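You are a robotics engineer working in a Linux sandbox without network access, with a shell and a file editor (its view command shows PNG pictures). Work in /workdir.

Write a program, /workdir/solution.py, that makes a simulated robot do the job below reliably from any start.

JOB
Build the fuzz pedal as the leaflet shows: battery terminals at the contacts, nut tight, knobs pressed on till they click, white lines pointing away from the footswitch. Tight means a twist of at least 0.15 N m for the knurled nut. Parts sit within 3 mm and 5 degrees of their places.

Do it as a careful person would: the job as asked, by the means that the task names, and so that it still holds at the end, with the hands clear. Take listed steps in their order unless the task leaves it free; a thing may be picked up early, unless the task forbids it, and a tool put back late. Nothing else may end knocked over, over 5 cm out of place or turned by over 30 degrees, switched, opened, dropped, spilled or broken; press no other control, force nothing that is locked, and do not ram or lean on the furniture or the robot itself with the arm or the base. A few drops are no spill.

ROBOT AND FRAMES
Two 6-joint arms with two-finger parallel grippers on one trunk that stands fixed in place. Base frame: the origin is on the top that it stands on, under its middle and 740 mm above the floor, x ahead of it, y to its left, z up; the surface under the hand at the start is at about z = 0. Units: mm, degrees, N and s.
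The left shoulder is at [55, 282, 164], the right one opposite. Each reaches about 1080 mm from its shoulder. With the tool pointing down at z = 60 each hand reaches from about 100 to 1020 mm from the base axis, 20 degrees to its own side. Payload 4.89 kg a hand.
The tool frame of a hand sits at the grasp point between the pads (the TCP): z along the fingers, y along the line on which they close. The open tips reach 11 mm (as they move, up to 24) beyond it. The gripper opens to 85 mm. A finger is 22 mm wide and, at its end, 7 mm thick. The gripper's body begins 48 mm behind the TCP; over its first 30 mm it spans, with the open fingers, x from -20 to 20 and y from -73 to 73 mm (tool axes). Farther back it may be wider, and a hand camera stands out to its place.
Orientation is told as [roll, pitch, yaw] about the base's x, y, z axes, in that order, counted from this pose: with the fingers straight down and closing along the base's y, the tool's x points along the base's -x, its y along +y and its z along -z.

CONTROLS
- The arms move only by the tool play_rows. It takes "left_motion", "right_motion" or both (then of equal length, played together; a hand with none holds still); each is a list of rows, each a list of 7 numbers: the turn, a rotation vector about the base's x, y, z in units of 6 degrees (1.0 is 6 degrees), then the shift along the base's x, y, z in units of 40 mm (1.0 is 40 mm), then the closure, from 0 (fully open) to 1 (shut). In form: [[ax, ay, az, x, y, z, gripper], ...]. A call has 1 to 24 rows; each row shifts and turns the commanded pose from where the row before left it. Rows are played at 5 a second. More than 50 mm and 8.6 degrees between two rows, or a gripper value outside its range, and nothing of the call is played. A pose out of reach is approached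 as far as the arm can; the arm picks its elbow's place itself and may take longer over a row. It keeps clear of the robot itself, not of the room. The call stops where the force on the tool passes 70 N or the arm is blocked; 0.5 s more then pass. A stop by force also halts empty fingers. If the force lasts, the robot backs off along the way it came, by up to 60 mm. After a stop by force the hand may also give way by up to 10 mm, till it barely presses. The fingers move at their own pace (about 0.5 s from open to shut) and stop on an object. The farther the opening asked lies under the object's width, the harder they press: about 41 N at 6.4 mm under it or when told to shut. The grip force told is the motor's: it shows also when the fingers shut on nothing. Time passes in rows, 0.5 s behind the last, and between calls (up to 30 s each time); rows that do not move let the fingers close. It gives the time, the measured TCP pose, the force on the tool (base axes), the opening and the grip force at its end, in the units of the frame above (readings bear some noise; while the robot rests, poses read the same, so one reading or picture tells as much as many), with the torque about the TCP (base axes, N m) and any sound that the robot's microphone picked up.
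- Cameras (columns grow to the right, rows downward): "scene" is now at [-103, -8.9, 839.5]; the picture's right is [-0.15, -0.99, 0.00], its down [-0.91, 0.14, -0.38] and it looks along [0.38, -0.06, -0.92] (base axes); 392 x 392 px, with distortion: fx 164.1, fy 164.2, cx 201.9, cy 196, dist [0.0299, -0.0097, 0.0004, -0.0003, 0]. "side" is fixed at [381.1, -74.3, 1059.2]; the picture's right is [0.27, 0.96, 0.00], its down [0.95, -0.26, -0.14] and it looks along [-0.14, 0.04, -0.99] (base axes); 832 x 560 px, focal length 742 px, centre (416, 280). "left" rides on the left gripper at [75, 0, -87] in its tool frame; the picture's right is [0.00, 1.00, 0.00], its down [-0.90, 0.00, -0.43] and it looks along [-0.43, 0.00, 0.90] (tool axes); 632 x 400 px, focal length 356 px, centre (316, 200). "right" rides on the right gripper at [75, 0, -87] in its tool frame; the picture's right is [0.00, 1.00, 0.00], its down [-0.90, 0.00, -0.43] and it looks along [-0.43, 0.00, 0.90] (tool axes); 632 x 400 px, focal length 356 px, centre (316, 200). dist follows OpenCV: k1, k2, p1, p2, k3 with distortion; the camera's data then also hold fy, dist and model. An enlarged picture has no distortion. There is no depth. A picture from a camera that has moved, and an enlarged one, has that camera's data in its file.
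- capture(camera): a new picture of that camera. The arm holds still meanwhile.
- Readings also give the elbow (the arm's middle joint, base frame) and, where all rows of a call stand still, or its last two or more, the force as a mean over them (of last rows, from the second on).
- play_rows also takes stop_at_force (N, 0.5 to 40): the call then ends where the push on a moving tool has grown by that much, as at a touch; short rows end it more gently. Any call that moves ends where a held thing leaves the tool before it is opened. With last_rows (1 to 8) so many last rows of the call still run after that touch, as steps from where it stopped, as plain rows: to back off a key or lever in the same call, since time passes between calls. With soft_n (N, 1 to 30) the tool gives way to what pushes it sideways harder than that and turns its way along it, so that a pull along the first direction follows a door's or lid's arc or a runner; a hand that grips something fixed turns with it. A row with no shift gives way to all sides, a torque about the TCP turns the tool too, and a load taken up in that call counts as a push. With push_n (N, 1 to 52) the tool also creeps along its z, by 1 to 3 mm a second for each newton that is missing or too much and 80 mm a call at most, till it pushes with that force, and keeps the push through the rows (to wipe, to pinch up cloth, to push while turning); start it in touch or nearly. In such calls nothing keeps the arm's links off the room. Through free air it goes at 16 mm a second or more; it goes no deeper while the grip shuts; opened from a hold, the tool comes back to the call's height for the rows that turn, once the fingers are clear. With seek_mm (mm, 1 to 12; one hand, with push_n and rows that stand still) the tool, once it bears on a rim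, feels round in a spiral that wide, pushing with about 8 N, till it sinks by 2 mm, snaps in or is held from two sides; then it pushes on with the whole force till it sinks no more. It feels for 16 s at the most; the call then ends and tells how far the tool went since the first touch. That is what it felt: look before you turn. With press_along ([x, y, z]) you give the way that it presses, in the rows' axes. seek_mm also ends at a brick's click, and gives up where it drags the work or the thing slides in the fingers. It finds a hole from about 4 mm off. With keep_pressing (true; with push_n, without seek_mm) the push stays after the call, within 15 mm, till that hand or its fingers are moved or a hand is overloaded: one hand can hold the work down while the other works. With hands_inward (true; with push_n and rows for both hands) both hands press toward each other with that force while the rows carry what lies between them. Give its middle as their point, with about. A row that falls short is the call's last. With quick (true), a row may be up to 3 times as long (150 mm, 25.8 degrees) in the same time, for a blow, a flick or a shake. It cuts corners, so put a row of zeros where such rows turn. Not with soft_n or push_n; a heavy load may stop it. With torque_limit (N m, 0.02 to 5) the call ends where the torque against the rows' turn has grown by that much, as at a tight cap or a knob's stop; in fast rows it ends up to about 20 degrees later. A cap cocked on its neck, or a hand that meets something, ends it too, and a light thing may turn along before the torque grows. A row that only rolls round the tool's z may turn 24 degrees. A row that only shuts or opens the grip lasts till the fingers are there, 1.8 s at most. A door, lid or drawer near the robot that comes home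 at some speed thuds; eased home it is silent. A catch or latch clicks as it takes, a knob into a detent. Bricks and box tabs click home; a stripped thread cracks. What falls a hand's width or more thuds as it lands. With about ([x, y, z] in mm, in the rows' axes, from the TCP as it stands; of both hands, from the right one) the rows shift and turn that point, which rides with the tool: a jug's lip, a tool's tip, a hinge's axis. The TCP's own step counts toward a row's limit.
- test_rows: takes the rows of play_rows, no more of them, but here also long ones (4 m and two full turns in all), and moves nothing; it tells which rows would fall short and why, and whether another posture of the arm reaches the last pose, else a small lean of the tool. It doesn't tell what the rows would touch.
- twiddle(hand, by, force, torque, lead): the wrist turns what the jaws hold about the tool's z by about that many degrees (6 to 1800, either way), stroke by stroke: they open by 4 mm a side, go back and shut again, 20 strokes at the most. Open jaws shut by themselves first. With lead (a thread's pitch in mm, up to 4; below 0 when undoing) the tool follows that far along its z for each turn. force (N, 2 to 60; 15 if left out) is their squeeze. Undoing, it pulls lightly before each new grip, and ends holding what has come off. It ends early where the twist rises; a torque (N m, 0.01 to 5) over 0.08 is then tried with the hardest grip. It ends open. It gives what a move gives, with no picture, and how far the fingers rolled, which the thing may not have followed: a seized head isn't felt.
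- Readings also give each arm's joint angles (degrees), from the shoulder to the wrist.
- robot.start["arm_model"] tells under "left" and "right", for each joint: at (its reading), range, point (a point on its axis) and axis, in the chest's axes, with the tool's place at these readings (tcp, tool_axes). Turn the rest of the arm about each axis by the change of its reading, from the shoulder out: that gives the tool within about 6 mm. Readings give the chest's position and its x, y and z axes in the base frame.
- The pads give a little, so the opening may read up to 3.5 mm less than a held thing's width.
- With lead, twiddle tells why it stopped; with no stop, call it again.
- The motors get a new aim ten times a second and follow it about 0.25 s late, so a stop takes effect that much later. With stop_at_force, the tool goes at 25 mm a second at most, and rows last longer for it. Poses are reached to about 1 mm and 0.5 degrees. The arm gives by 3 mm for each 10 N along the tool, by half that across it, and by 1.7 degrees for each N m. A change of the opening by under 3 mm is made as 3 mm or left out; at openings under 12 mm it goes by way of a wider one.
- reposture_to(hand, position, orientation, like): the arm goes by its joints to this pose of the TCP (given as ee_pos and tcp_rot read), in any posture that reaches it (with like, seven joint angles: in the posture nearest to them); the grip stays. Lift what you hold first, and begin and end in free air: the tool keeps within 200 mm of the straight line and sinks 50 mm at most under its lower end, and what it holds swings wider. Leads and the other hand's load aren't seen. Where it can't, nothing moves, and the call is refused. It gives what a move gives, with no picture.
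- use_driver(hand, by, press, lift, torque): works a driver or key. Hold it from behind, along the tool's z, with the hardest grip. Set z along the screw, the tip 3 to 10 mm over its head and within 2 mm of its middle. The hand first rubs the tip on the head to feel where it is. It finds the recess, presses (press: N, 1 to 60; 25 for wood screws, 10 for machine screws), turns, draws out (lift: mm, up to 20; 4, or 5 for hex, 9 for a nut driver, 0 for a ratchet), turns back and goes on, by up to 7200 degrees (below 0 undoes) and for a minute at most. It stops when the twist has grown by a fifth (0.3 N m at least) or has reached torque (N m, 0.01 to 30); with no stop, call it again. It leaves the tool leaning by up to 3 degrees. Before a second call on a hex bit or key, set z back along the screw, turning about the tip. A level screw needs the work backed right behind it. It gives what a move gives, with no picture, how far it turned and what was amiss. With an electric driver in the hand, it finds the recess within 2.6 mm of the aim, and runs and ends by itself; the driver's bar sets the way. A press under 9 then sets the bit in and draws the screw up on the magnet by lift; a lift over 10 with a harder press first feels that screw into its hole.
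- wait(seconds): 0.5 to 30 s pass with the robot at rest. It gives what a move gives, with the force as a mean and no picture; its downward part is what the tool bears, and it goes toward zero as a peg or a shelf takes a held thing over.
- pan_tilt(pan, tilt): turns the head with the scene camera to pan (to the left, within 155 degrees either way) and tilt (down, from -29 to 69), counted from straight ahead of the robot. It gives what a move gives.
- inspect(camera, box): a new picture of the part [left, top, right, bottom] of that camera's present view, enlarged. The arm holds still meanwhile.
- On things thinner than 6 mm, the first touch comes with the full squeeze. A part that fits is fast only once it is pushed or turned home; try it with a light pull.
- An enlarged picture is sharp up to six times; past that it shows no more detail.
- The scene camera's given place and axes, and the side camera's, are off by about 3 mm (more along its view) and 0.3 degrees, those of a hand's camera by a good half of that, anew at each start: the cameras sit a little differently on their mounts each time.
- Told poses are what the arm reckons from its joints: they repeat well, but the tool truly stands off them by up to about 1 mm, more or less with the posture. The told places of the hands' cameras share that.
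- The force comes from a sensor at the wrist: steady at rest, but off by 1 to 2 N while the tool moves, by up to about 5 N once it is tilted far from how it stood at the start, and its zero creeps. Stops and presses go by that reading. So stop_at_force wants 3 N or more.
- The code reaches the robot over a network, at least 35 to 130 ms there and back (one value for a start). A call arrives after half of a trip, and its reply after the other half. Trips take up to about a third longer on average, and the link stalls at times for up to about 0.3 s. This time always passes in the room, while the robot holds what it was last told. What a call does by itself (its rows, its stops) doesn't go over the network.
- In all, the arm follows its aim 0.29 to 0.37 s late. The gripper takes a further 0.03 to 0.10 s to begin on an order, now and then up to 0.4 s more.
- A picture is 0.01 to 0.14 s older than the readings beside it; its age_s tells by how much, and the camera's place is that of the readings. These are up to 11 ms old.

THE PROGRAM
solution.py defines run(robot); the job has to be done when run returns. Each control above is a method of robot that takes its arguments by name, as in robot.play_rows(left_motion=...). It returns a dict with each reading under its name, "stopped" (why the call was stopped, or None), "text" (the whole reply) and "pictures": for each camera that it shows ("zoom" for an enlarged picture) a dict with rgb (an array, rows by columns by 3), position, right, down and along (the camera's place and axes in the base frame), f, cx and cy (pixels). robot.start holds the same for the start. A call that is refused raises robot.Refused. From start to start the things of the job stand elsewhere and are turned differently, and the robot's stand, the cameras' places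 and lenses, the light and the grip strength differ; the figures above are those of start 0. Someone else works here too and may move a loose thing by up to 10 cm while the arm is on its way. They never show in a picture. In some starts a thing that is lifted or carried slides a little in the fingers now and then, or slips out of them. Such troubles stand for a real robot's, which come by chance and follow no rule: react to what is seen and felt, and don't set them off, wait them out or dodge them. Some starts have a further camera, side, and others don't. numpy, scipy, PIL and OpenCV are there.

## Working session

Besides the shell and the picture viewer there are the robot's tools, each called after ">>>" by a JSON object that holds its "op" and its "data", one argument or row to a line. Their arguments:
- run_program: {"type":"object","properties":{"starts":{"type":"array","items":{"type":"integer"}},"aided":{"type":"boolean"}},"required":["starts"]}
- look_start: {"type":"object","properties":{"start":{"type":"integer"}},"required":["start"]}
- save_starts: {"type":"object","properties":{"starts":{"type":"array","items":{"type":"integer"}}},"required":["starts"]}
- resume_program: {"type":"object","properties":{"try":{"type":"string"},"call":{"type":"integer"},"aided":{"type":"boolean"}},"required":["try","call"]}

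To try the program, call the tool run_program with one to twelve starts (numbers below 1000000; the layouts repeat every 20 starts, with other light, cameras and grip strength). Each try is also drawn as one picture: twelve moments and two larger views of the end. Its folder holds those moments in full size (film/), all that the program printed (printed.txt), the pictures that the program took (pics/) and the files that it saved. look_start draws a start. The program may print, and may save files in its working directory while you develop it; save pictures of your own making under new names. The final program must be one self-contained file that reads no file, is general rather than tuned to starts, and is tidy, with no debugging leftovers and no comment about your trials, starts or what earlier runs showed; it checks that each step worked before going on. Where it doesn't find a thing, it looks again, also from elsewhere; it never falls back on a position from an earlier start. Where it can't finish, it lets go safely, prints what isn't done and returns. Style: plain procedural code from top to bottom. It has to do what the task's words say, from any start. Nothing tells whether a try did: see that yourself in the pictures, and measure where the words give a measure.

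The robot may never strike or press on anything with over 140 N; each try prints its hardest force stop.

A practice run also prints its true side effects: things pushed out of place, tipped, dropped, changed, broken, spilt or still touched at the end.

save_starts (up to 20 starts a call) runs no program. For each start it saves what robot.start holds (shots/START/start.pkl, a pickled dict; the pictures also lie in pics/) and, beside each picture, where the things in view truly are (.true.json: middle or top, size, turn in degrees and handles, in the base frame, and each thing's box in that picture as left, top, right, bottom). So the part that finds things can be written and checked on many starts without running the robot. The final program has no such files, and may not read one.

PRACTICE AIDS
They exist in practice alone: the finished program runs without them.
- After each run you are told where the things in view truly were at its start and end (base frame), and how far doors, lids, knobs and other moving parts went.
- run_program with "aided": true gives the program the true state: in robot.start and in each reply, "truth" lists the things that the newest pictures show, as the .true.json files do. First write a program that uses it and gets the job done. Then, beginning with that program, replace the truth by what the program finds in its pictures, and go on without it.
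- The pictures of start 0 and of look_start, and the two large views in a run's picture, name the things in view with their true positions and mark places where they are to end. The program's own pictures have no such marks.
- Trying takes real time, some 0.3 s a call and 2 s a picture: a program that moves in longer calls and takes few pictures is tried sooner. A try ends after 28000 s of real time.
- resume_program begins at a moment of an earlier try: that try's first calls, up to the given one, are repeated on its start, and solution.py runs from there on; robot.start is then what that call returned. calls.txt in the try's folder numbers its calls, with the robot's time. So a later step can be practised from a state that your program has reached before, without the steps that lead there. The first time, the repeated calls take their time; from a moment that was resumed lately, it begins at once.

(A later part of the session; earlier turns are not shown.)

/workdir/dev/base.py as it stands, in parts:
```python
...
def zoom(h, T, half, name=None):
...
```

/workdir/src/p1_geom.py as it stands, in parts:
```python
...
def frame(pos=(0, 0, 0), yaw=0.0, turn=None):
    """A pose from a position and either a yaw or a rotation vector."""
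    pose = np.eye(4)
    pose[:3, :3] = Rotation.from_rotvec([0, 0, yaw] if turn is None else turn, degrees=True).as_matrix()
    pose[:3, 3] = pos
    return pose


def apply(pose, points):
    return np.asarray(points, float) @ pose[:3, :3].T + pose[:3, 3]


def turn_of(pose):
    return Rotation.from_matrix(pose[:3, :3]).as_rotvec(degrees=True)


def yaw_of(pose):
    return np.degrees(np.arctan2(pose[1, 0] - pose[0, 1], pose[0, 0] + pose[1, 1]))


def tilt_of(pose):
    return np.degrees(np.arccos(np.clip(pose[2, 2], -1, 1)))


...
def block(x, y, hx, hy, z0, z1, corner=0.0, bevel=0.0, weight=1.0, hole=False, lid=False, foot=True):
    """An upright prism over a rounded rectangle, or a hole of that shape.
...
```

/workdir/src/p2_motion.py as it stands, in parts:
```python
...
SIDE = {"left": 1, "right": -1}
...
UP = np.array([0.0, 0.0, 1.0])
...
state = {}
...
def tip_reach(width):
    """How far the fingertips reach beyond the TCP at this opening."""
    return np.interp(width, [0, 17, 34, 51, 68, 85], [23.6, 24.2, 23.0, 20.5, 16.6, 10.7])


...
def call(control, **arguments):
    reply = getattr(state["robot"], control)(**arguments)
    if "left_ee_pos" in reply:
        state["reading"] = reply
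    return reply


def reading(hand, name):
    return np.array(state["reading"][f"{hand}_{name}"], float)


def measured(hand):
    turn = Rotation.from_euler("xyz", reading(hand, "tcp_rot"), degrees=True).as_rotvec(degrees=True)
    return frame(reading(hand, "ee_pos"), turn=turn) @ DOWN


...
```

```bash
cd /workdir && cat dev/vis.py && cat dev/geo.py && cat dev/mont.py && cat dev/base.py
```

```text
import numpy as np, cv2
from scipy.spatial.transform import Rotation

def frame(pos=(0, 0, 0), yaw=0.0, turn=None):
    T = np.eye(4)
    T[:3, :3] = Rotation.from_rotvec([0, 0, yaw] if turn is None else turn, degrees=True).as_matrix()
    T[:3, 3] = pos
    return T
def carry(T, P):
    return np.asarray(P, float) @ T[:3, :3].T + T[:3, 3]
def yaw_of(T):
    return np.degrees(np.arctan2(T[1, 0] - T[0, 1], T[0, 0] + T[1, 1]))
def tilt_of(T):
    return np.degrees(np.arccos(np.clip(T[2, 2], -1, 1)))
inv = np.linalg.inv

def block(x, y, hx, hy, z0, z1, corner=0.0, bevel=0.0, weight=1.0, hole=False, lid=False, foot=True):
    """An upright prism with a rounded rectangle as its outline."""
    corner = max(corner, bevel)
    pts, nrm = [], []
    for k in range(4):
        c, s = np.cos(k * np.pi / 2), np.sin(k * np.pi / 2)
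        a, b = (hx, hy) if k % 2 == 0 else (hy, hx)
        turn = np.array([[c, s], [-s, c]])
        n = int(min(2 * (b - corner) / 0.9, 40))
        along = (np.arange(n) + 0.5) / max(n, 1) * 2 - 1
        arc = (np.arange(int(corner * 1.6) + 2) + 0.5) / (int(corner * 1.6) + 2) * np.pi / 2
        out = np.c_[np.cos(arc), np.sin(arc)]
        pts += [np.c_[np.full(n, a - bevel), along * (b - corner)] @ turn, ([a - corner, b - corner] + (corner - bevel) * out) @ turn]
        nrm += [np.tile([1.0, 0.0], (n, 1)) @ turn, out @ turn]
    nrm = np.vstack(nrm)
    sharp = np.abs(nrm).max(1) < 0.999999
    return dict(x=x, y=y, hx=hx, hy=hy, z0=z0, z1=z1, corner=corner, bevel=bevel, weight=weight, hole=hole, lid=lid, foot=foot,
                pts=np.vstack(pts) + [x, y], nrm=-nrm if hole else nrm, use=~sharp | (corner >= 1.5))
def rod(x, y, r, z0, z1, **kw):
    return block(x, y, r, r, z0, z1, corner=r, **kw)

def hidden(P, eye, solids, margin=0.0):
    """Which of the points P are hidden from the eye by one of the solids."""
    d = eye - P
    d = d / np.linalg.norm(d, axis=1, keepdims=True)
    d[np.abs(d) < 1e-9] = 1e-9
    out = np.zeros(len(P), bool)
    for s in solids:
        o = P - [s['x'], s['y'], (s['z0'] + s['z1']) / 2]
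        half = np.array([s['hx'], s['hy'], (s['z1'] - s['z0']) / 2]) + margin
        t0, t1 = (-half - o) / d, (half - o) / d
        near, far = np.minimum(t0, t1).max(1), np.maximum(t0, t1).min(1)
        if s['corner'] == s['hx'] == s['hy']:
            a = (d[:, :2] ** 2).sum(1)
            mid = -(o[:, :2] * d[:, :2]).sum(1) / a
            gap = half[0] ** 2 - ((o[:, :2] + mid[:, None] * d[:, :2]) ** 2).sum(1)
            run = np.where(gap > 0, np.sqrt(np.abs(gap) / a), -1e9)
            near, far = np.maximum(near, mid - run), np.minimum(far, mid + run)
        out |= (far > np.maximum(near, 0)) & (far > 1.2)
    return out

def outline(model, eye):
    """Points on the visible outlines of a model, with their outward normals across the line of sight, weights, solid index."""
    rows = []
    for i, s in enumerate(model):
        if s['weight'] == 0:
            continue
        q, n, b = s['pts'], s['nrm'], s['bevel']
        facing = ((eye[:2] - q) * n).sum(1) + b * 0 > 0
        P, T, N = [], [], []
        for z, up in ((s['z1'] - b, 1), (s['z0'] + b, -1)):
            seen = (eye[2] - z) * up > 0
            m = s['use'] & ((facing != seen) | (s['lid'] and up == 1 and seen))
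            if up == -1 and not s['foot']:
                continue
            P.append(np.c_[q[m], np.full(m.sum(), z)])
            T.append(np.c_[-n[m, 1], n[m, 0], np.zeros(m.sum())])
            N.append(np.c_[n[m], np.zeros(m.sum())])
        if not s['hole'] and s['z1'] - s['z0'] > 4:
            zs = np.arange(s['z0'] + b + 1, s['z1'] - b - 0.5, 1.5)
            for k in np.nonzero(facing != np.roll(facing, -1))[0]:
                k2 = (k + 1) % len(q)
                f0, f1 = (eye[:2] - q[k]) @ n[k], (eye[:2] - q[k2]) @ n[k2]
                side = n[k] * abs(f1) + n[k2] * abs(f0)
                side /= np.linalg.norm(side)
                at = [s['x'], s['y']] + np.sign(side) * [s['hx'] - s['corner'], s['hy'] - s['corner']] + side * (s['corner'] - b)
                P.append(np.c_[np.tile(at, (len(zs), 1)), zs])
                T.append(np.tile([0.0, 0, 1], (len(zs), 1)))
                N.append(np.tile([side[0], side[1], 0], (len(zs), 1)))
        P, T, N = np.vstack(P), np.vstack(T), np.vstack(N)
        across = np.cross(T, eye - P)
        across /= np.linalg.norm(across, axis=1, keepdims=True) + 1e-12
        inner = [s['x'], s['y'], (s['z0'] + s['z1']) / 2]
        across *= np.where((across * (P - inner)).sum(1) < 0, -1, 1)[:, None]
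        P = P + across * b
        others = [o for o in model if o is not s and not o['hole'] and not (s['hole'] and o['z0'] <= s['z0'] and o['z1'] >= s['z1'] and o['hx'] > s['hx'] and abs(o['z1'] - s['z1']) < 0.1)]
        ok = ~hidden(P, eye, others, 0.15)
        rows.append(np.c_[P, across, np.full(len(P), s['weight']), np.full(len(P), i)][ok])
    rows = np.vstack(rows)
    return rows[:, :3], rows[:, 3:6], rows[:, 6], rows[:, 7].astype(int)

def pixels(view, Pc):
    return Pc[..., :2] / Pc[..., 2:] * view['f'] + view['c']

def make_view(pic):
    T = np.eye(4)
    T[:3, :3] = Rotation.from_matrix(np.c_[pic['right'], pic['down'], pic['along']]).as_matrix()
    T[:3, 3] = pic['position']
    rgb = pic['rgb'].astype(np.float32)
    return dict(told=T, f=pic['f'], c=np.array([pic['cx'], pic['cy']]) - 0.5, rgb=rgb, tone=cv2.GaussianBlur(np.sqrt(rgb + 4), (0, 0), 1.0))

def edge_offsets(view, cam, P, N, reach):
    """For outline points P (base) with normals N, how far along the normal (mm) the picture's best edge lies, and how strong it is."""
    C = inv(cam)
    Pc, Nc = carry(C, P), N @ C[:3, :3].T
    uv = pixels(view, Pc)
    line = Nc[:, :2] / np.linalg.norm(Nc[:, :2], axis=1, keepdims=True)
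    scale = ((pixels(view, Pc + 0.1 * Nc) - uv) * line).sum(1) * 10
    n = int(np.clip(reach * np.median(scale), 3, 60)) + 1
    s = np.arange(-n, n + 1.0)
    xy = (uv[:, None] + s[None, :, None] * line[:, None]).astype(np.float32)
    prof = cv2.remap(view['tone'], xy[..., 0], xy[..., 1], cv2.INTER_LINEAR, borderMode=cv2.BORDER_REPLICATE)
    g = np.linalg.norm(prof[:, 2:] - prof[:, :-2], axis=2) / 2
    s = s[1:-1]
    peak = (g[:, 1:-1] >= g[:, :-2]) & (g[:, 1:-1] > g[:, 2:])
    merit = np.sqrt(g[:, 1:-1]) * peak * np.exp(-(s[1:-1] / n) ** 2)
    k = merit.argmax(1) + 1
    i = np.arange(len(P))
    a, b, c = g[i, k - 1], g[i, k], g[i, k + 1]
    off = (s[k] + np.clip(0.5 * (a - c) / np.minimum(a - 2 * b + c, -1e-6), -0.5, 0.5)) / scale
    h, w = view['tone'].shape[:2]
    inside = (uv[:, 0] > 3) & (uv[:, 0] < w - 4) & (uv[:, 1] > 3) & (uv[:, 1] < h - 4) & (Pc[:, 2] > 10)
    return off, b * (merit.max(1) > 0), inside, scale

def draw(view, cam, model, T, scale=2):
    P, N, W, I = outline(model, carry(inv(T), cam[:3, 3]))
    uv = pixels(view, carry(inv(cam) @ T, P))
    im = cv2.resize(np.clip((view['rgb'] / 255) ** 0.7 * 255, 0, 255).astype(np.uint8), None, fx=scale, fy=scale, interpolation=cv2.INTER_CUBIC)
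    for u, v in (uv + 0.5) * scale - 0.5:
        cv2.circle(im, (int(round(u * 16)), int(round(v * 16))), 14, (0, 255, 255), -1, cv2.LINE_AA, 4)
    return im[:, :, ::-1]
import sys; sys.path.insert(0,'dev')
from vis import *
import pickle,glob
np.set_printoptions(precision=2,suppress=True,linewidth=150)
D=dict(zp=5.,zp0=2.5,cy=-38.,ch=10.,cz=33.5,bx=16.5,bxi=13.6,by0=-8.5,by1=5.5,by2=36.5,by3=50.5,bz=15.,sx=20.,sy0=-7.,sy1=49.,sz=25.,sr=3.,pr=1.5,pz=29.,tr=5.,tz=56.,ur=6.,uz=47.,
 bt=1.6,hx=20.,hy=28.,hr=2.,m=-13.,f=17.,fx=15.,cr=8.,canz=9.6,shr=3.,shz=27.5,
 sh=33.,Hy=-38.,Hr=6.6,hm=8.,hf=38.,hfx=15.,hrr=3.8,st=2.,
 bw=13.25,bl=24.25,bh=17.5,bs=9.,nr=12.,nh=9.,ni=6.15,nl=11.5)
def chassis(d):
    m=[block(0,0,29,60,d['zp0'],d['zp'],corner=4,lid=True,foot=False),block(0,d['cy'],d['ch'],d['ch'],d['zp'],d['cz'],bevel=0.8,foot=False),
       rod(0,d['cy'],d['ur'],d['cz']+2,d['uz'],foot=False),rod(0,d['cy'],d['tr'],d['uz'],d['tz'],foot=False),rod(0,d['cy'],8.5,d['cz'],d['cz']+2.5,weight=0),rod(0,d['cy'],4,d['tz'],58,weight=0)]
    t=(d['bx']-d['bxi'])/2
    for s in(-1,1):
        for a,b in((d['by0'],d['by1']),(d['by2'],d['by3'])):
            m.append(block(s*(d['bx']-t),(a+b)/2,t,(b-a)/2,d['zp'],d['bz']))
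        for y in (d['sy0'],d['sy1']): m.append(rod(s*d['sx'],y,d['sr'],d['zp'],d['sz'],foot=False))
    m+=[block(0,d['by0']+t,d['bxi'],t,d['zp'],d['bz']),block(0,d['by3']-t,d['bxi'],t,d['zp'],d['bz'],weight=0.3)]
    m+=[rod(-d['sx'],d['sy0'],d['pr'],d['sz'],d['pz'],foot=False),rod(d['sx'],d['sy1'],d['pr'],d['sz'],d['pz'],foot=False)]
    return m
def board(d):
    m=[block(0,0,25,33,0,d['bt'],corner=2,lid=True,foot=False)]
    for s in(-1,1): m.append(rod(s*d['hx'],s*d['hy'],d['hr'],0,d['bt'],hole=True,lid=True,foot=False))
    for x,y in((0,d['m']),(d['fx'],d['f']),(-d['fx'],d['f'])):
        m+=[rod(x,y,d['cr'],d['bt'],d['canz'],lid=True,foot=False),rod(x,y,d['shr'],d['canz'],d['shz'],foot=False)]
    for x,y in((-17,-4),(17,-4),(17,-18)): m.append(block(x,y,3.5,4.5,d['bt'],6.6,bevel=0.6))
    return m
def shell(d):
    m=[block(0,0,29,60,0,d['sh'],corner=4,bevel=0.3,foot=False)]
    for x,y,r in((0,d['Hy'],d['Hr']),(0,d['hm'],d['hrr']),(d['hfx'],d['hf'],d['hrr']),(-d['hfx'],d['hf'],d['hrr'])): m.append(rod(x,y,r,d['sh']-d['st'],d['sh'],hole=True))
    return m
def battery(d):
    return [block(0,(d['bs']-d['bl'])/2,d['bw'],(d['bs']+d['bl'])/2,0,d['bh'],bevel=1.),block(0,(d['bs']+d['bl'])/2,d['bw'],(d['bl']-d['bs'])/2,0,d['bh'],bevel=1.)]
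def nut(d):
    return [rod(0,0,d['nl'],0,d['nh'],lid=True,foot=False),rod(0,0,d['ni']+0.7,d['nh']-0.5,d['nh'],hole=True,lid=True,foot=False)]
M=dict(chassis=(chassis,frame((277,-37,0),-11)),board=(board,frame((384,74,0),-56)),shell=(shell,frame((137,34,0),-29)),battery=(battery,frame((227,186,0),108)),nut=(nut,frame((404,171,0),0)))
V={k:[make_view(pickle.load(open(f,'rb'))) for f in sorted(glob.glob('runs/003_start0/v_%s_*.pkl'%k))] for k in M}
names=list(M); keys=list(D)
pose={k:M[k][1] for k in M}; mount=np.eye(4)
PV=len(sys.argv)>1
allv=[v for k in names for v in V[k]]
for v in allv: v['d']=np.zeros(3)
for it,reach in enumerate([3,2.5,2,1.5,1.2,1,0.8,0.8,0.6,0.6,0.6]):
    nP=6+3*len(names)+len(keys)+3*len(allv)
    H=np.zeros((nP,nP));g=np.zeros(nP); rep=[]; vi=0
    for oi,k in enumerate(names):
        model=M[k][0](D); T=pose[k]
        var={q:M[k][0]({**D,q:D[q]+0.01}) for q in keys} if it>2 else {}
        for v in V[k]:
            cam=frame(v['d'])@v['told']@mount; eye=carry(inv(T),cam[:3,3])
            P,N,W,I=outline(model,eye)
            Pw,Nw=carry(T,P),N@T[:3,:3].T
            off,st,ins,sc=edge_offsets(v,cam,Pw,Nw,reach)
            w=W*ins*np.clip(st/0.4,0,1)/(1+(off/(reach*0.25))**2)
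            J=np.zeros((len(P),nP))
            Pc,Nc=carry(inv(cam),Pw),Nw@cam[:3,:3]
            J[:,:3]=-Nc; J[:,3:6]=-np.cross(Pc,Nc)*np.pi/180
            J[:,6+3*oi:8+3*oi]=Nw[:,:2]; J[:,8+3*oi]=np.cross(Pw-T[:3,3],Nw)[:,2]*np.pi/180
            J[:,nP-3*len(allv)+3*vi:][:,:3]=-Nw; vi+=1
            for qi,q in enumerate(keys):
                if q in var and any(abs(a[z]-b[z])>1e-9 for a,b in zip(var[q],model) for z in('x','y','hx','hy','z0','z1')):
                    P2,_,_,I2=outline(var[q],eye)
                    j=np.linalg.norm(P[:,None]-P2[None]+100*(I[:,None]!=I2[None])[...,None],axis=2).argmin(1)
                    dd=P2[j]-P; dd[np.linalg.norm(dd,axis=1)>0.05]=0
                    J[:,6+3*len(names)+qi]=(dd*N).sum(1)/0.01
            H+=J.T@(J*w[:,None]);g+=J.T@(w*off); rep.append(np.sqrt((w*off**2).sum()/w.sum()))
    lam=np.r_[np.full(6,0.05),np.full(3*len(names),0.01),np.full(len(keys),1.0),np.full(3*len(allv),3. if PV and it>1 else 1e6)]
    if PV: g[-3*len(allv):]-=3.*np.concatenate([v['d'] for v in allv])
    x=np.linalg.solve(H+np.diag(lam),g)
    mount=mount@frame(x[:3],turn=x[3:6])
    for oi,k in enumerate(names):
        d=x[6+3*oi:9+3*oi]; pose[k]=frame(pose[k][:3,3]+[d[0],d[1],0],yaw_of(pose[k])+d[2])
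    for qi,q in enumerate(keys): D[q]+=x[6+3*len(names)+qi]
    for vi,v in enumerate(allv): v['d']=v['d']+x[nP-3*len(allv)+3*vi:][:3]
print(np.array(rep))
print('mount',mount[:3,3],Rotation.from_matrix(mount[:3,:3]).as_rotvec(degrees=True))
for k in names: print(k,pose[k][:3,3],round(yaw_of(pose[k]),2))
print({k:round(float(v),2) for k,v in D.items()})
if PV: print(np.array([v['d'] for v in allv]).T)
for k in names:
    for i,v in enumerate(V[k]): cv2.imwrite('pics/o_%s_%d.png'%(k,i),draw(v,frame(v['d'])@v['told']@mount,M[k][0](D),pose[k],1.5))
import sys
from PIL import Image
out=sys.argv[1]; n=int(sys.argv[2]); fs=sys.argv[3:]
ims=[Image.open(f) for f in fs]
w=max(i.width for i in ims); h=max(i.height for i in ims)
W=Image.new('RGB',(w*n,h*((len(ims)+n-1)//n)))
for i,im in enumerate(ims): W.paste(im,((i%n)*w,(i//n)*h))
if W.width>1900: W=W.resize((1900,int(W.height*1900/W.width)),Image.LANCZOS)
W.save(out)
import numpy as np, cv2, time, os, pickle, json
from scipy.spatial.transform import Rotation as Rot
R0 = np.diag([-1.0, 1.0, -1.0])
class S: pass
def rot(yaw=0, pitch=0, roll=0):
    return Rot.from_euler('xyz', [roll, pitch, yaw], degrees=True).as_matrix() @ R0
def init(robot):
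    S.robot = robot; S.last = robot.start; S.grip = {'left': 0.0, 'right': 0.0}
def pose(h):
    r = S.last[h + '_tcp_rot']
    return np.array(S.last[h + '_ee_pos'], float), rot(r[2], r[1], r[0])
def call(name, **kw):
    t=time.time()
    r = getattr(S.robot, name)(**kw)
    if 'left_ee_pos' in r: S.last = r
    return r
def rows_to(h, p, R, step=40, turn=8, g=None):
    p0, Rc = pose(h)
    d = np.array(p, float) - p0
    w = Rot.from_matrix(R @ Rc.T).as_rotvec(degrees=True)
    n = int(max(1, np.ceil(np.linalg.norm(d) / step), np.ceil(np.linalg.norm(w) / turn)))
    if g is not None: S.grip[h] = g
    return [list(w / n / 6) + list(d / n / 40) + [S.grip[h]]] * n
def move(h, p, R=None, step=40, g=None, **kw):
    if R is None: R = pose(h)[1]
    rows = rows_to(h, p, R, step, g=g)
    for i in range(0, len(rows), 24):
        r = call('play_rows', **{h + '_motion': rows[i:i + 24]}, **kw)
        if r['stopped']:
            print('stopped', r['stopped']); break
    return r
def show(h, tag=''):
    r = S.last
    print(tag, h, 't', r['clock'], r[h + '_ee_pos'], r[h + '_tcp_rot'], 'F', r[h + '_contact_force'], 'T', r[h+'_ft_torque'], 'w', r[h + '_width'], r[h+'_gripper_force'], 'J', r[h + '_joint angles'], r['stopped'])
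def save(name, pic):
    cv2.imwrite(name + '.png', pic['rgb'][:, :, ::-1])
    pickle.dump(pic, open(name + '.pkl', 'wb'))
def project(pic, P):
    d = np.asarray(P, float) - pic['position']
    z = d @ pic['along']
    return np.stack([pic['cx'] + pic['f'] * (d @ pic['right']) / z, pic['cy'] + pic['f'] * (d @ pic['down']) / z], -1)
CAM_P = np.array([75.0, 0, -87.0]); CAM_A = np.array([-0.431, 0, 0.902])
def look_at(h, T, dist, yaw, pitch):
    R = rot(yaw, pitch)
    p = np.array(T, float) - R @ (CAM_P + CAM_A * dist)
    return p, R
def zoom(h, T, half, name=None):
    p, R = pose(h)
    pic = dict(position=p + R @ CAM_P, right=R[:, 1], down=R @ np.array([-0.902, 0, -0.431]), along=R @ CAM_A, f=355.9, cx=316, cy=200)
    u, v = project(pic, T)
    s = half * 355.9 / ((np.array(T) - pic['position']) @ pic['along'])
    w, hh = s * 1.58, s
    u = np.clip(u, w, 632 - w); v = np.clip(v, hh, 400 - hh)
    r = call('inspect', camera=h, box=[int(u - w), int(v - hh), int(u + w), int(v + hh)])
    z = r['pictures']['zoom']; z['tcp'] = p; z['R'] = R; z['hand'] = h
    if name: save(name, z)
    return z
def truth(name):
    return [t for t in S.robot.start['truth'] if t['name'] == name]
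```

```bash
cd /workdir && ls runs/007_start20/pics shots/0/pics && cat shots/0/pics/000_side.true.json | python3 -c "
import json,sys
d=json.load(sys.stdin)
for t in (d if isinstance(d,list) else d.get('things',d)): print(t)
" && python3 dev/mont.py pics/m.png 3 $(ls runs/007_start20/pics/*left.png | tail -4) runs/007_start20/pics/*zoom.png
```

```text
runs/007_start20/pics:
000_left.json
000_left.png
000_right.json
000_right.png
000_scene.json
000_scene.png
000_side.json
000_side.png
008_left.json
008_left.png
011_left.json
011_left.png
012_zoom.json
012_zoom.png
013_zoom.json
013_zoom.png
017_left.json
017_left.png
020_left.json
020_left.png

shots/0/pics:
000_left.json
000_left.png
000_left.true.json
000_right.json
000_right.png
000_right.true.json
000_scene.json
000_scene.png
000_scene.true.json
000_side.json
000_side.png
000_side.true.json
{'name': 'pedal chassis', 'centre': [277.0, -37.0, 29.0], 'size': [58.0, 120.0, 58.0], 'yaw': -11.0, 'tilt': 0, 'foot_top_z': [0.0, 58.0], 'box': [381, 286, 467, 333]}
{'name': 'block battery', 'centre': [227.0, 186.0, 9.0], 'size': [26.0, 51.0, 18.0], 'yaw': 108.0, 'tilt': 0, 'foot_top_z': [0.0, 18.0], 'box': [546, 216, 582, 255]}
{'name': 'circuit board', 'centre': [384.0, 74.0, 15.0], 'size': [50.0, 66.0, 29.0], 'yaw': -56.0, 'tilt': 0, 'foot_top_z': [0.0, 29.0], 'box': [491, 334, 548, 390]}
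{'name': 'pedal shell', 'centre': [137.0, 34.0, 16.0], 'size': [58.0, 120.0, 33.0], 'yaw': -29.0, 'tilt': 0, 'foot_top_z': [0.0, 33.0], 'box': [401, 172, 491, 233]}
{'name': 'knurled nut', 'centre': [404.0, 171.0, 5.0], 'size': [24.0, 24.0, 9.0], 'yaw': 60.0, 'tilt': 0, 'foot_top_z': [0.0, 9.0], 'box': [580, 348, 598, 366]}
{'name': 'pointer knob', 'centre': [108.0, -238.0, 8.0], 'size': [17.0, 17.0, 16.0], 'yaw': 43.0, 'tilt': 0, 'foot_top_z': [0.0, 17.0], 'box': [251, 227, 265, 241]}
{'name': 'pointer knob', 'centre': [210.0, -210.0, 8.0], 'size': [17.0, 17.0, 16.0], 'yaw': 67.0, 'tilt': 0, 'foot_top_z': [0.0, 17.0], 'box': [288, 289, 301, 303]}
{'name': 'pointer knob', 'centre': [317.0, -127.0, 8.0], 'size': [17.0, 17.0, 16.0], 'yaw': -83.0, 'tilt': 0, 'foot_top_z': [0.0, 17.0], 'box': [363, 347, 376, 360]}
{'name': 'pedal leaflet', 'centre': [564.0, -8.0, 133.0], 'size': [420.0, 193.0, 265.0], 'yaw': -89.0, 'tilt': 0, 'foot_top_z': [0.0, 265.0], 'box': [334, 392, 735, 560]}
{'name': 'pickup leaflet', 'centre': [577.0, 610.0, 133.0], 'size': [420.0, 193.0, 265.0], 'yaw': -90.0, 'tilt': 0, 'foot_top_z': [0.0, 265.0], 'box': [760, 346, 832, 494]}
{'name': 'pickup cover', 'centre': [328.0, 420.0, 10.0], 'size': [105.0, 51.0, 21.0], 'yaw': -87.0, 'tilt': 0, 'foot_top_z': [0.0, 21.0], 'box': [698, 230, 784, 288]}
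{'name': 'steel pole', 'centre': [243.0, 360.0, 17.0], 'size': [10.0, 10.0, 17.0], 'yaw': -90.0, 'tilt': 0, 'foot_top_z': [8.0, 25.0], 'box': [679, 208, 689, 217]}
{'name': 'steel pole', 'centre': [243.0, 390.0, 17.0], 'size': [10.0, 10.0, 17.0], 'yaw': -90.0, 'tilt': 0, 'foot_top_z': [8.0, 25.0], 'box': [699, 203, 709, 212]}
```

View /workdir/pics/m.png

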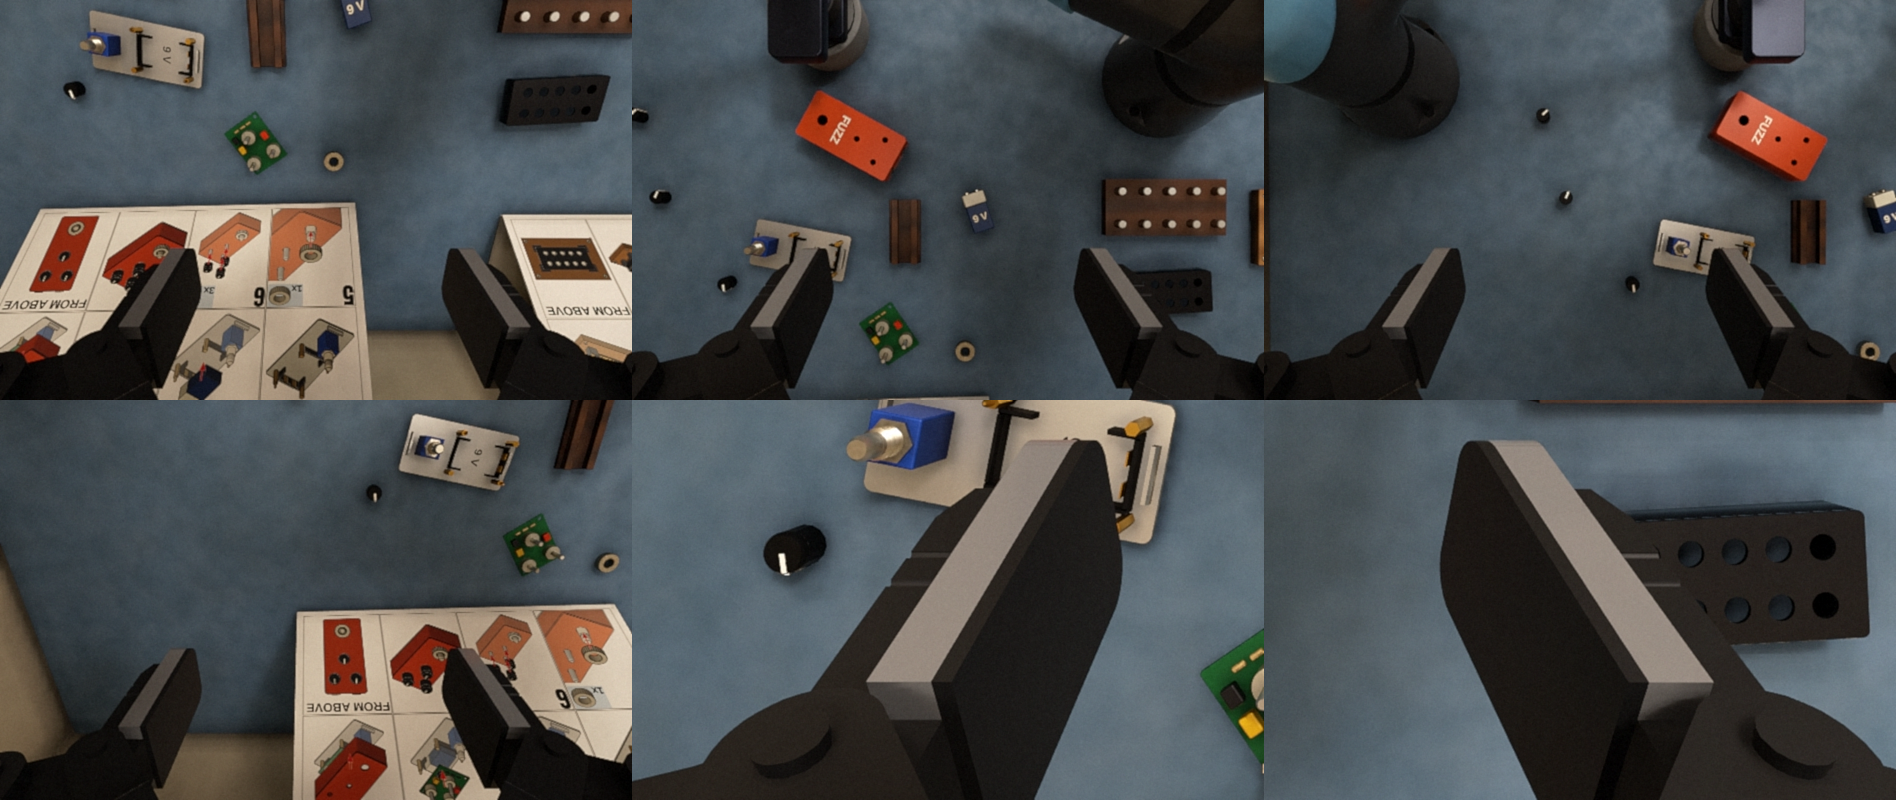

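```bash
cd /workdir && cat > dev/lens.py <<'E'
import pickle,sys
exec(open('src/p1_geom.py').read()); exec(open('src/p2_motion.py').read())
np.set_printoptions(precision=2,suppress=True,linewidth=170)
for k in range(20):
    s=pickle.load(open(f'shots/{k}/start.pkl','rb')); state['reading']=s
    out=[]
    for h in SIDE:
        p=s['pictures'][h]; T=np.eye(4); T[:3,:3]=np.c_[p['right'],p['down'],p['along']]; T[:3,3]=p['position']
        L=inv(measured(h))@T
        out.append(f"{L[:3,3]} {L[:3,2]} f{p['f']} {p['cx']} {p['cy']} {p['rgb'].shape[:2]} {[q for q in p if q not in ('rgb','position','right','down','along','f','cx','cy')]}")
    print(k,*out)
E
python3 dev/lens.py; cat runs/007_start20/pics/012_zoom.json; nproc
```

```text
0 [ 75.3  -0.5 -88.2] [-0.43 -0.    0.9 ] f355.9 316.0 200.0 (400, 632) ['age_s'] [ 75.4   0.3 -87.3] [-0.43 -0.    0.9 ] f355.9 316.0 200.0 (400, 632) ['age_s']
1 [ 75.8   0.2 -88.3] [-0.43 -0.    0.9 ] f355.9 316.0 200.0 (400, 632) ['age_s'] [ 74.9   0.5 -87.4] [-0.43 -0.    0.9 ] f355.9 316.0 200.0 (400, 632) ['age_s']
2 [ 75.71   0.05 -88.64] [-0.43 -0.    0.9 ] f355.9 316.0 200.0 (400, 632) ['age_s'] [ 75.2   0.7 -87.4] [-0.43 -0.    0.9 ] f355.9 316.0 200.0 (400, 632) ['age_s']
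3 [ 74.95  -0.87 -88.83] [-0.43 -0.    0.9 ] f355.9 316.0 200.0 (400, 632) ['age_s'] [ 75.6  -0.2 -87.5] [-0.43  0.    0.9 ] f355.9 316.0 200.0 (400, 632) ['age_s']
4 [ 75.7   0.6 -88.7] [-0.43 -0.    0.9 ] f355.9 316.0 200.0 (400, 632) ['age_s'] [ 74.55   0.48 -86.87] [-0.43  0.    0.9 ] f355.9 316.0 200.0 (400, 632) ['age_s']
5 [ 74.7    0.32 -88.3 ] [-0.43  0.    0.9 ] f355.9 316.0 200.0 (400, 632) ['age_s'] [ 74.8  -0.1 -87.3] [-0.43 -0.    0.9 ] f355.9 316.0 200.0 (400, 632) ['age_s']
6 [ 76.05  -0.1  -88.37] [-0.43 -0.    0.9 ] f355.9 316.0 200.0 (400, 632) ['age_s'] [ 75.3   0.6 -87.4] [-0.43 -0.    0.9 ] f355.9 316.0 200.0 (400, 632) ['age_s']
7 [ 75.8    0.43 -88.4 ] [-0.43  0.    0.9 ] f355.9 316.0 200.0 (400, 632) ['age_s'] [ 74.8    0.43 -87.4 ] [-0.43  0.    0.9 ] f355.9 316.0 200.0 (400, 632) ['age_s']
8 [ 75.44   0.94 -88.93] [-0.43  0.    0.9 ] f355.9 316.0 200.0 (400, 632) ['age_s'] [ 74.1    0.53 -87.2 ] [-0.43  0.    0.9 ] f355.9 316.0 200.0 (400, 632) ['age_s']
9 [ 75.9   0.5 -88.5] [-0.43  0.    0.9 ] f355.9 316.0 200.0 (400, 632) ['age_s'] [ 74.6    0.43 -87.1 ] [-0.43  0.    0.9 ] f355.9 316.0 200.0 (400, 632) ['age_s']
10 [ 74.3  -0.6 -88.4] [-0.43 -0.    0.9 ] f355.9 316.0 200.0 (400, 632) ['age_s'] [ 75.4   -0.47 -87.4 ] [-0.43  0.    0.9 ] f355.9 316.0 200.0 (400, 632) ['age_s']
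11 [ 75.85   0.17 -88.63] [-0.43  0.    0.9 ] f355.9 316.0 200.0 (400, 632) ['age_s'] [ 74.85   0.6  -87.27] [-0.43  0.    0.9 ] f355.9 316.0 200.0 (400, 632) ['age_s']
12 [ 75.04   0.73 -88.23] [-0.43 -0.    0.9 ] f355.9 316.0 200.0 (400, 632) ['age_s'] [ 74.7   0.5 -87.2] [-0.43 -0.    0.9 ] f355.9 316.0 200.0 (400, 632) ['age_s']
13 [ 75.3    0.58 -88.2 ] [-0.43 -0.    0.9 ] f355.9 316.0 200.0 (400, 632) ['age_s'] [ 74.8   0.1 -87.1] [-0.43 -0.    0.9 ] f355.9 316.0 200.0 (400, 632) ['age_s']
14 [ 74.55  -0.65 -88.63] [-0.43  0.    0.9 ] f355.9 316.0 200.0 (400, 632) ['age_s'] [ 75.8  -0.4 -87.3] [-0.43  0.    0.9 ] f355.9 316.0 200.0 (400, 632) ['age_s']
15 [ 76.05   0.35 -88.47] [-0.43 -0.    0.9 ] f355.9 316.0 200.0 (400, 632) ['age_s'] [ 75.    0.5 -87.5] [-0.43  0.    0.9 ] f355.9 316.0 200.0 (400, 632) ['age_s']
16 [ 74.3  -0.5 -89.1] [-0.43 -0.    0.9 ] f355.9 316.0 200.0 (400, 632) ['age_s'] [ 75.6  -0.6 -87.4] [-0.43  0.    0.9 ] f355.9 316.0 200.0 (400, 632) ['age_s']
17 [ 74.46   0.27 -88.57] [-0.43  0.    0.9 ] f355.9 316.0 200.0 (400, 632) ['age_s'] [ 74.9  -0.7 -87.2] [-0.43 -0.    0.9 ] f355.9 316.0 200.0 (400, 632) ['age_s']
18 [ 74.4   0.3 -88.4] [-0.43 -0.    0.9 ] f355.9 316.0 200.0 (400, 632) ['age_s'] [ 75.   -0.4 -87.5] [-0.43 -0.    0.9 ] f355.9 316.0 200.0 (400, 632) ['age_s']
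19 [ 74.4  -0.5 -88.2] [-0.43 -0.    0.9 ] f355.9 316.0 200.0 (400, 632) ['age_s'] [ 75.3   -0.53 -87.16] [-0.43  0.    0.9 ] f355.9 316.0 200.0 (400, 632) ['age_s']
{"position": [209.2, 149.3, 452.7], "right": [-0.0005, 1.0, 0.0032], "down": [1.0, 0.0005, 0.0066], "along": [0.0066, 0.0032, -1.0], "f": 1095.1, "cx": 842.2, "cy": -107.7, "age_s": 0.024}2
```

```bash
cd /workdir && cat > src/p3_fit.py <<'E'


# ---------------------------------------------------------------------------------------------
# Pictures, and fitting the outline of a part to them
# ---------------------------------------------------------------------------------------------

def camera_of(picture):
    """The pose of a picture's camera as the robot tells it."""
    pose = frame(picture["position"])
    pose[:3, :3] = Rotation.from_matrix(np.c_[picture["right"], picture["down"], picture["along"]]).as_matrix()
    return pose


def view_of(hand, picture, width):
    """A picture with the corrected poses of its camera and of the tool that carries it."""
    rgb = picture["rgb"].astype(np.float32)
    tool = camera_of(picture) @ inv(state["told_lens"][hand])
    return dict(tool=tool, camera=tool @ state["lens"][hand], f=picture["f"], width=width, rgb=rgb,
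                centre=np.array([picture["cx"], picture["cy"]]) - 0.5, tone=cv2.GaussianBlur(np.sqrt(rgb + 4), (0, 0), 1.0))


def pixels(view, points):
    seen = apply(inv(view["camera"]), points)
    return seen[..., :2] / np.maximum(seen[..., 2:], 1) * view["f"] + view["centre"]


def on_level(view, spots, height):
    """Where the rays through these pixels meet the level plane at that height."""
    spots = np.asarray(spots, float)
    rays = np.concatenate([(spots - view["centre"]) / view["f"], np.ones_like(spots[..., :1])], -1) @ view["camera"][:3, :3].T
    eye = view["camera"][:3, 3]
    return eye + rays * (height - eye[2]) / np.minimum(rays[..., 2:], -0.05)


def in_picture(view, spots, margin=3):
    return ((spots >= margin) & (spots <= np.array(view["rgb"].shape[1::-1]) - 1 - margin)).all(-1)


def look(hand, around=None):
    """A new view from the hand: all of it, or enlarged around these points."""
    width = reading(hand, "width")
    if around is None:
        return view_of(hand, call("capture", camera=hand)["pictures"][hand], width)
    whole = state["optics"][hand]
    size = np.array(whole["rgb"].shape[1::-1])
    spots = pixels(dict(whole, camera=measured(hand) @ state["lens"][hand]), around)
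    half = size / 2 * np.clip(((np.ptp(spots, axis=0) + 14) / size).max(), 1 / 6, 1)
    middle = np.clip((spots.min(0) + spots.max(0)) / 2, half, size - half)
    box = [int(round(v)) for v in (*(middle - half), *(middle + half))]
    return view_of(hand, call("inspect", camera=hand, box=box)["pictures"]["zoom"], width)


def finger_solids(width):
    """What the fingers hide from the hand's camera, in the tool frame."""
    tip, y = tip_reach(width), width / 2
    return [solid for s in (-1, 1) for solid in (
        block(0, s * (y + 3.9), 11.2, 3.9, tip - 38, tip + 0.3), block(0, s * (y + 10), 9, 6, tip - 40, tip - 8),
        block(0, s * (y + 16), 19, 16, tip - 75, tip - 36))]


def hidden(points, eye, solids, margin=0.15):
    """Which of the points are hidden from the eye by one of the solids."""
    ray = (eye - points) / norm(eye - points, axis=1, keepdims=True)
    ray[np.abs(ray) < 1e-9] = 1e-9
    result = np.zeros(len(points), bool)
    for s in solids:
        if s["hole"]:
            continue
        start, half = points - s["mid"], s["half"] + margin
        a, b = (-half - start) / ray, (half - start) / ray
        enter, leave = np.minimum(a, b).max(1), np.maximum(a, b).min(1)
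        if s["corner"] == s["half"][0] == s["half"][1]:
            slope = (ray[:, :2] ** 2).sum(1)
            nearest = -(start[:, :2] * ray[:, :2]).sum(1) / slope
            inside = half[0] ** 2 - ((start[:, :2] + nearest[:, None] * ray[:, :2]) ** 2).sum(1)
            run = np.where(inside > 0, np.sqrt(np.abs(inside) / slope), -1e9)
            enter, leave = np.maximum(enter, nearest - run), np.minimum(leave, nearest + run)
        result |= (leave > np.maximum(enter, 0)) & (leave > 1.2)
    return result


def contour(solid, eye):
    """Points on a solid's outline as seen from the eye, each with the direction across the outline."""
    rim, normals, bevel, mid, half = (solid[key] for key in ("rim", "normals", "bevel", "mid", "half"))
    toward = ((eye[:2] - rim) * normals).sum(1)
    facing = toward > 0
    points, along = [], []
    for up in (1, -1) if solid["foot"] else (1,):
        z = mid[2] + up * (half[2] - bevel)
        seen = (eye[2] - z) * up > 0
        shown = solid["used"] & ((facing != seen) | (solid["lid"] and up == 1 and seen))
        points.append(np.c_[rim[shown], np.full(shown.sum(), z)])
        along.append(np.c_[-normals[shown, 1], normals[shown, 0], np.zeros(shown.sum())])
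    if not solid["hole"] and half[2] > 2:
        heights = mid[2] + np.arange(bevel + 1 - half[2], half[2] - bevel - 0.5, 1.5)
        for i in np.flatnonzero(facing != np.roll(facing, 1)):
            out = normals[i] * abs(toward[i - 1]) + normals[i - 1] * abs(toward[i])
            out /= norm(out)
            edge = mid[:2] + np.sign(out) * (half[:2] - solid["corner"]) + out * (solid["corner"] - bevel)
            points.append(np.c_[np.tile(edge, (len(heights), 1)), heights])
            along.append(np.tile(UP, (len(heights), 1)))
    points = np.vstack(points)
    across = np.cross(np.vstack(along), eye - points)
    across *= np.where((across * (points - mid)).sum(1) < 0, -1, 1)[:, None] / (norm(across, axis=1, keepdims=True) + 1e-9)
    return points + bevel * across, across


def outline(view, solids, pose, blockers=()):
    """The points of a part's outline that this view shows, the directions across it, and their weights.

    blockers are pairs of solids and their pose that may stand in front, as the fingers may.
    """
    eye = view["camera"][:3, 3]
    own_eye = apply(inv(pose), eye)
    rows = []
    for s in solids:
        if s["weight"] > 0:
            points, across = contour(s, own_eye)
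            others = [o for o in solids if o is not s and not (s["hole"] and bored(o, s))]
            rows.append(np.c_[points, across, np.full(len(points), s["weight"])][~hidden(points, own_eye, others)])
    rows = np.vstack(rows)
    points = apply(pose, rows[:, :3])
    shown = in_picture(view, pixels(view, points))
    if view["width"] is not None:
        blockers = [(finger_solids(view["width"]), view["tool"]), *blockers]
    for others, place in blockers:
        shown &= ~hidden(apply(inv(place), points), apply(inv(place), eye), others, 0.5)
    return points[shown], rows[shown, 3:6] @ pose[:3, :3].T, rows[shown, 6]


def bored(solid, hole):
    """Whether the hole opens in the top of that solid."""
    return abs(solid["mid"][2] + solid["half"][2] - hole["mid"][2] - hole["half"][2]) < 0.1


def edge_offsets(view, points, across, reach):
    """How far across the outline the picture's best edge lies at each point, and how strong it is."""
    spots = pixels(view, points)
    ways = apply(inv(view["camera"]), points + across)[:, :2] - apply(inv(view["camera"]), points)[:, :2]
    ways /= norm(ways, axis=1, keepdims=True)
    scale = ((pixels(view, points + 0.1 * across) - spots) * ways).sum(1) * 10
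    span = int(np.clip(reach * np.median(scale), 2, 60)) + 2
    steps = np.arange(-span, span + 1.0)
    lines = (spots[:, None] + steps[:, None] * ways[:, None]).astype(np.float32)
    profile = cv2.remap(view["tone"], lines[..., 0], lines[..., 1], cv2.INTER_LINEAR, borderMode=cv2.BORDER_REPLICATE)
    slope = norm(profile[:, 2:] - profile[:, :-2], axis=2) / 2
    peaks = (slope[:, 1:-1] >= slope[:, :-2]) & (slope[:, 1:-1] > slope[:, 2:])
    merit = np.sqrt(slope[:, 1:-1]) * peaks * np.exp(-(steps[2:-2] / span) ** 2)
    best = merit.argmax(1)
    a, b, c = (slope[np.arange(len(points)), best + i] for i in range(3))
    offsets = steps[best + 2] + np.clip(0.5 * (a - c) / np.minimum(a - 2 * b + c, -1e-6), -0.5, 0.5)
    return offsets / scale, b * (merit.max(1) > 0)


def fit(views, solids, pose, leeway, blockers=(), reaches=(3, 2, 1.4, 1, 0.7, 0.7)):
    """Refines a part's pose, and tells what share of its outline then lies on edges in the pictures.

    leeway is how far off the given pose may be, along and about its own axes.
    """
    first, hold, share = pose, 1 / np.square(leeway), 0.0
    for reach in reaches:
        rows = []
        for view in views:
            points, across, weight = outline(view, solids, pose, blockers)
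            if len(points):
                offsets, strength = edge_offsets(view, points, across, reach)
                ways = across @ pose[:3, :3]
                rows.append(np.c_[ways, np.radians(np.cross(apply(inv(pose), points), ways)), offsets, weight, strength])
        if sum(map(len, rows)) < 12:
            return pose, 0.0
        rows = np.vstack(rows)
        slopes, (offsets, weight, strength) = rows[:, :6], rows[:, 6:].T
        trust = 4 * weight * np.clip(strength / 0.4, 0, 1) / (1 + (4 * offsets / reach) ** 2)
        drift = inv(first) @ pose
        step = np.linalg.solve(slopes.T @ (slopes * trust[:, None]) + np.diag(hold),
                               slopes.T @ (trust * offsets) - hold * np.r_[drift[:3, 3], turn_of(drift)])
        pose = pose @ frame(step[:3], turn=step[3:])
        share = np.average(np.clip(strength / 0.25, 0, 1) * (np.abs(offsets - slopes @ step) < 0.4), weights=weight)
    return pose, share
E
cat > dev/dbg.py <<'E'

np.set_printoptions(precision=2,suppress=True,linewidth=170)
def ps(p): return "(%.2f %.2f %.2f | %.1f t%.1f)"%(*p[:3,3],yaw_of(p),tilt_of(p))
def draw(view, items, scale=1.0):
    im = cv2.resize(np.clip((view['rgb'] / 255) ** 0.7 * 255, 0, 255).astype(np.uint8), None, fx=scale, fy=scale, interpolation=cv2.INTER_CUBIC)
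    for solids,pose,blockers in items:
        P=outline(view,solids,pose,blockers)[0]
        for u, v in (pixels(view,P) + 0.5) * scale - 0.5:
            cv2.circle(im, (int(round(u * 16)), int(round(v * 16))), 12, (0, 255, 255), -1, cv2.LINE_AA, 4)
    return im[:, :, ::-1]
def show(h, tag=''):
    r = state['reading']
    print(tag, 't', r['clock'], r[h + '_ee_pos'], r[h + '_tcp_rot'], 'F', r[h + '_contact_force'], 'T', r[h+'_ft_torque'], 'w', r[h + '_width'], r[h+'_gripper_force'], r.get('stopped'), [ (k,v) for k,v in r.items() if 'sound' in k])
E
cat > dev/fing.py <<'E'
import pickle,sys,glob,json
from PIL import Image
for f in ('src/p1_geom.py','src/p2_motion.py','src/p3_fit.py','dev/dbg.py'): exec(open(f).read())
def load(f):
    p=json.load(open(f[:-4]+'.json')); p['rgb']=np.array(Image.open(f).convert('RGB')); return p
NOM=np.eye(4); NOM[:3,:3]=Rotation.from_matrix(np.c_[[0,1,0],[-0.902,0,-0.431],[-0.431,0,0.902]]).as_matrix(); NOM[:3,3]=75,0,-87
state['lens']=state['told_lens']={'left':NOM,'right':NOM}
if __name__=='__main__':
  for d in sorted(glob.glob('runs/007_start2*'))[:3]:
    ims=[]
    for f in sorted(glob.glob(d+'/pics/*zoom.png')):
        v=view_of('left',load(f),None)
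        m=[block(0,s*46.2,11,3.6,-26.8,10.7) for s in (-1,1)]
        ims.append(draw(v,[(m,v['tool'],())],1.5))
    cv2.imwrite('pics/f%s.png'%d[-2:],np.hstack(ims))
E
python3 dev/fing.py && python3 dev/mont.py pics/m.png 1 pics/f20.png pics/f21.png
```

```text
(no output)
```

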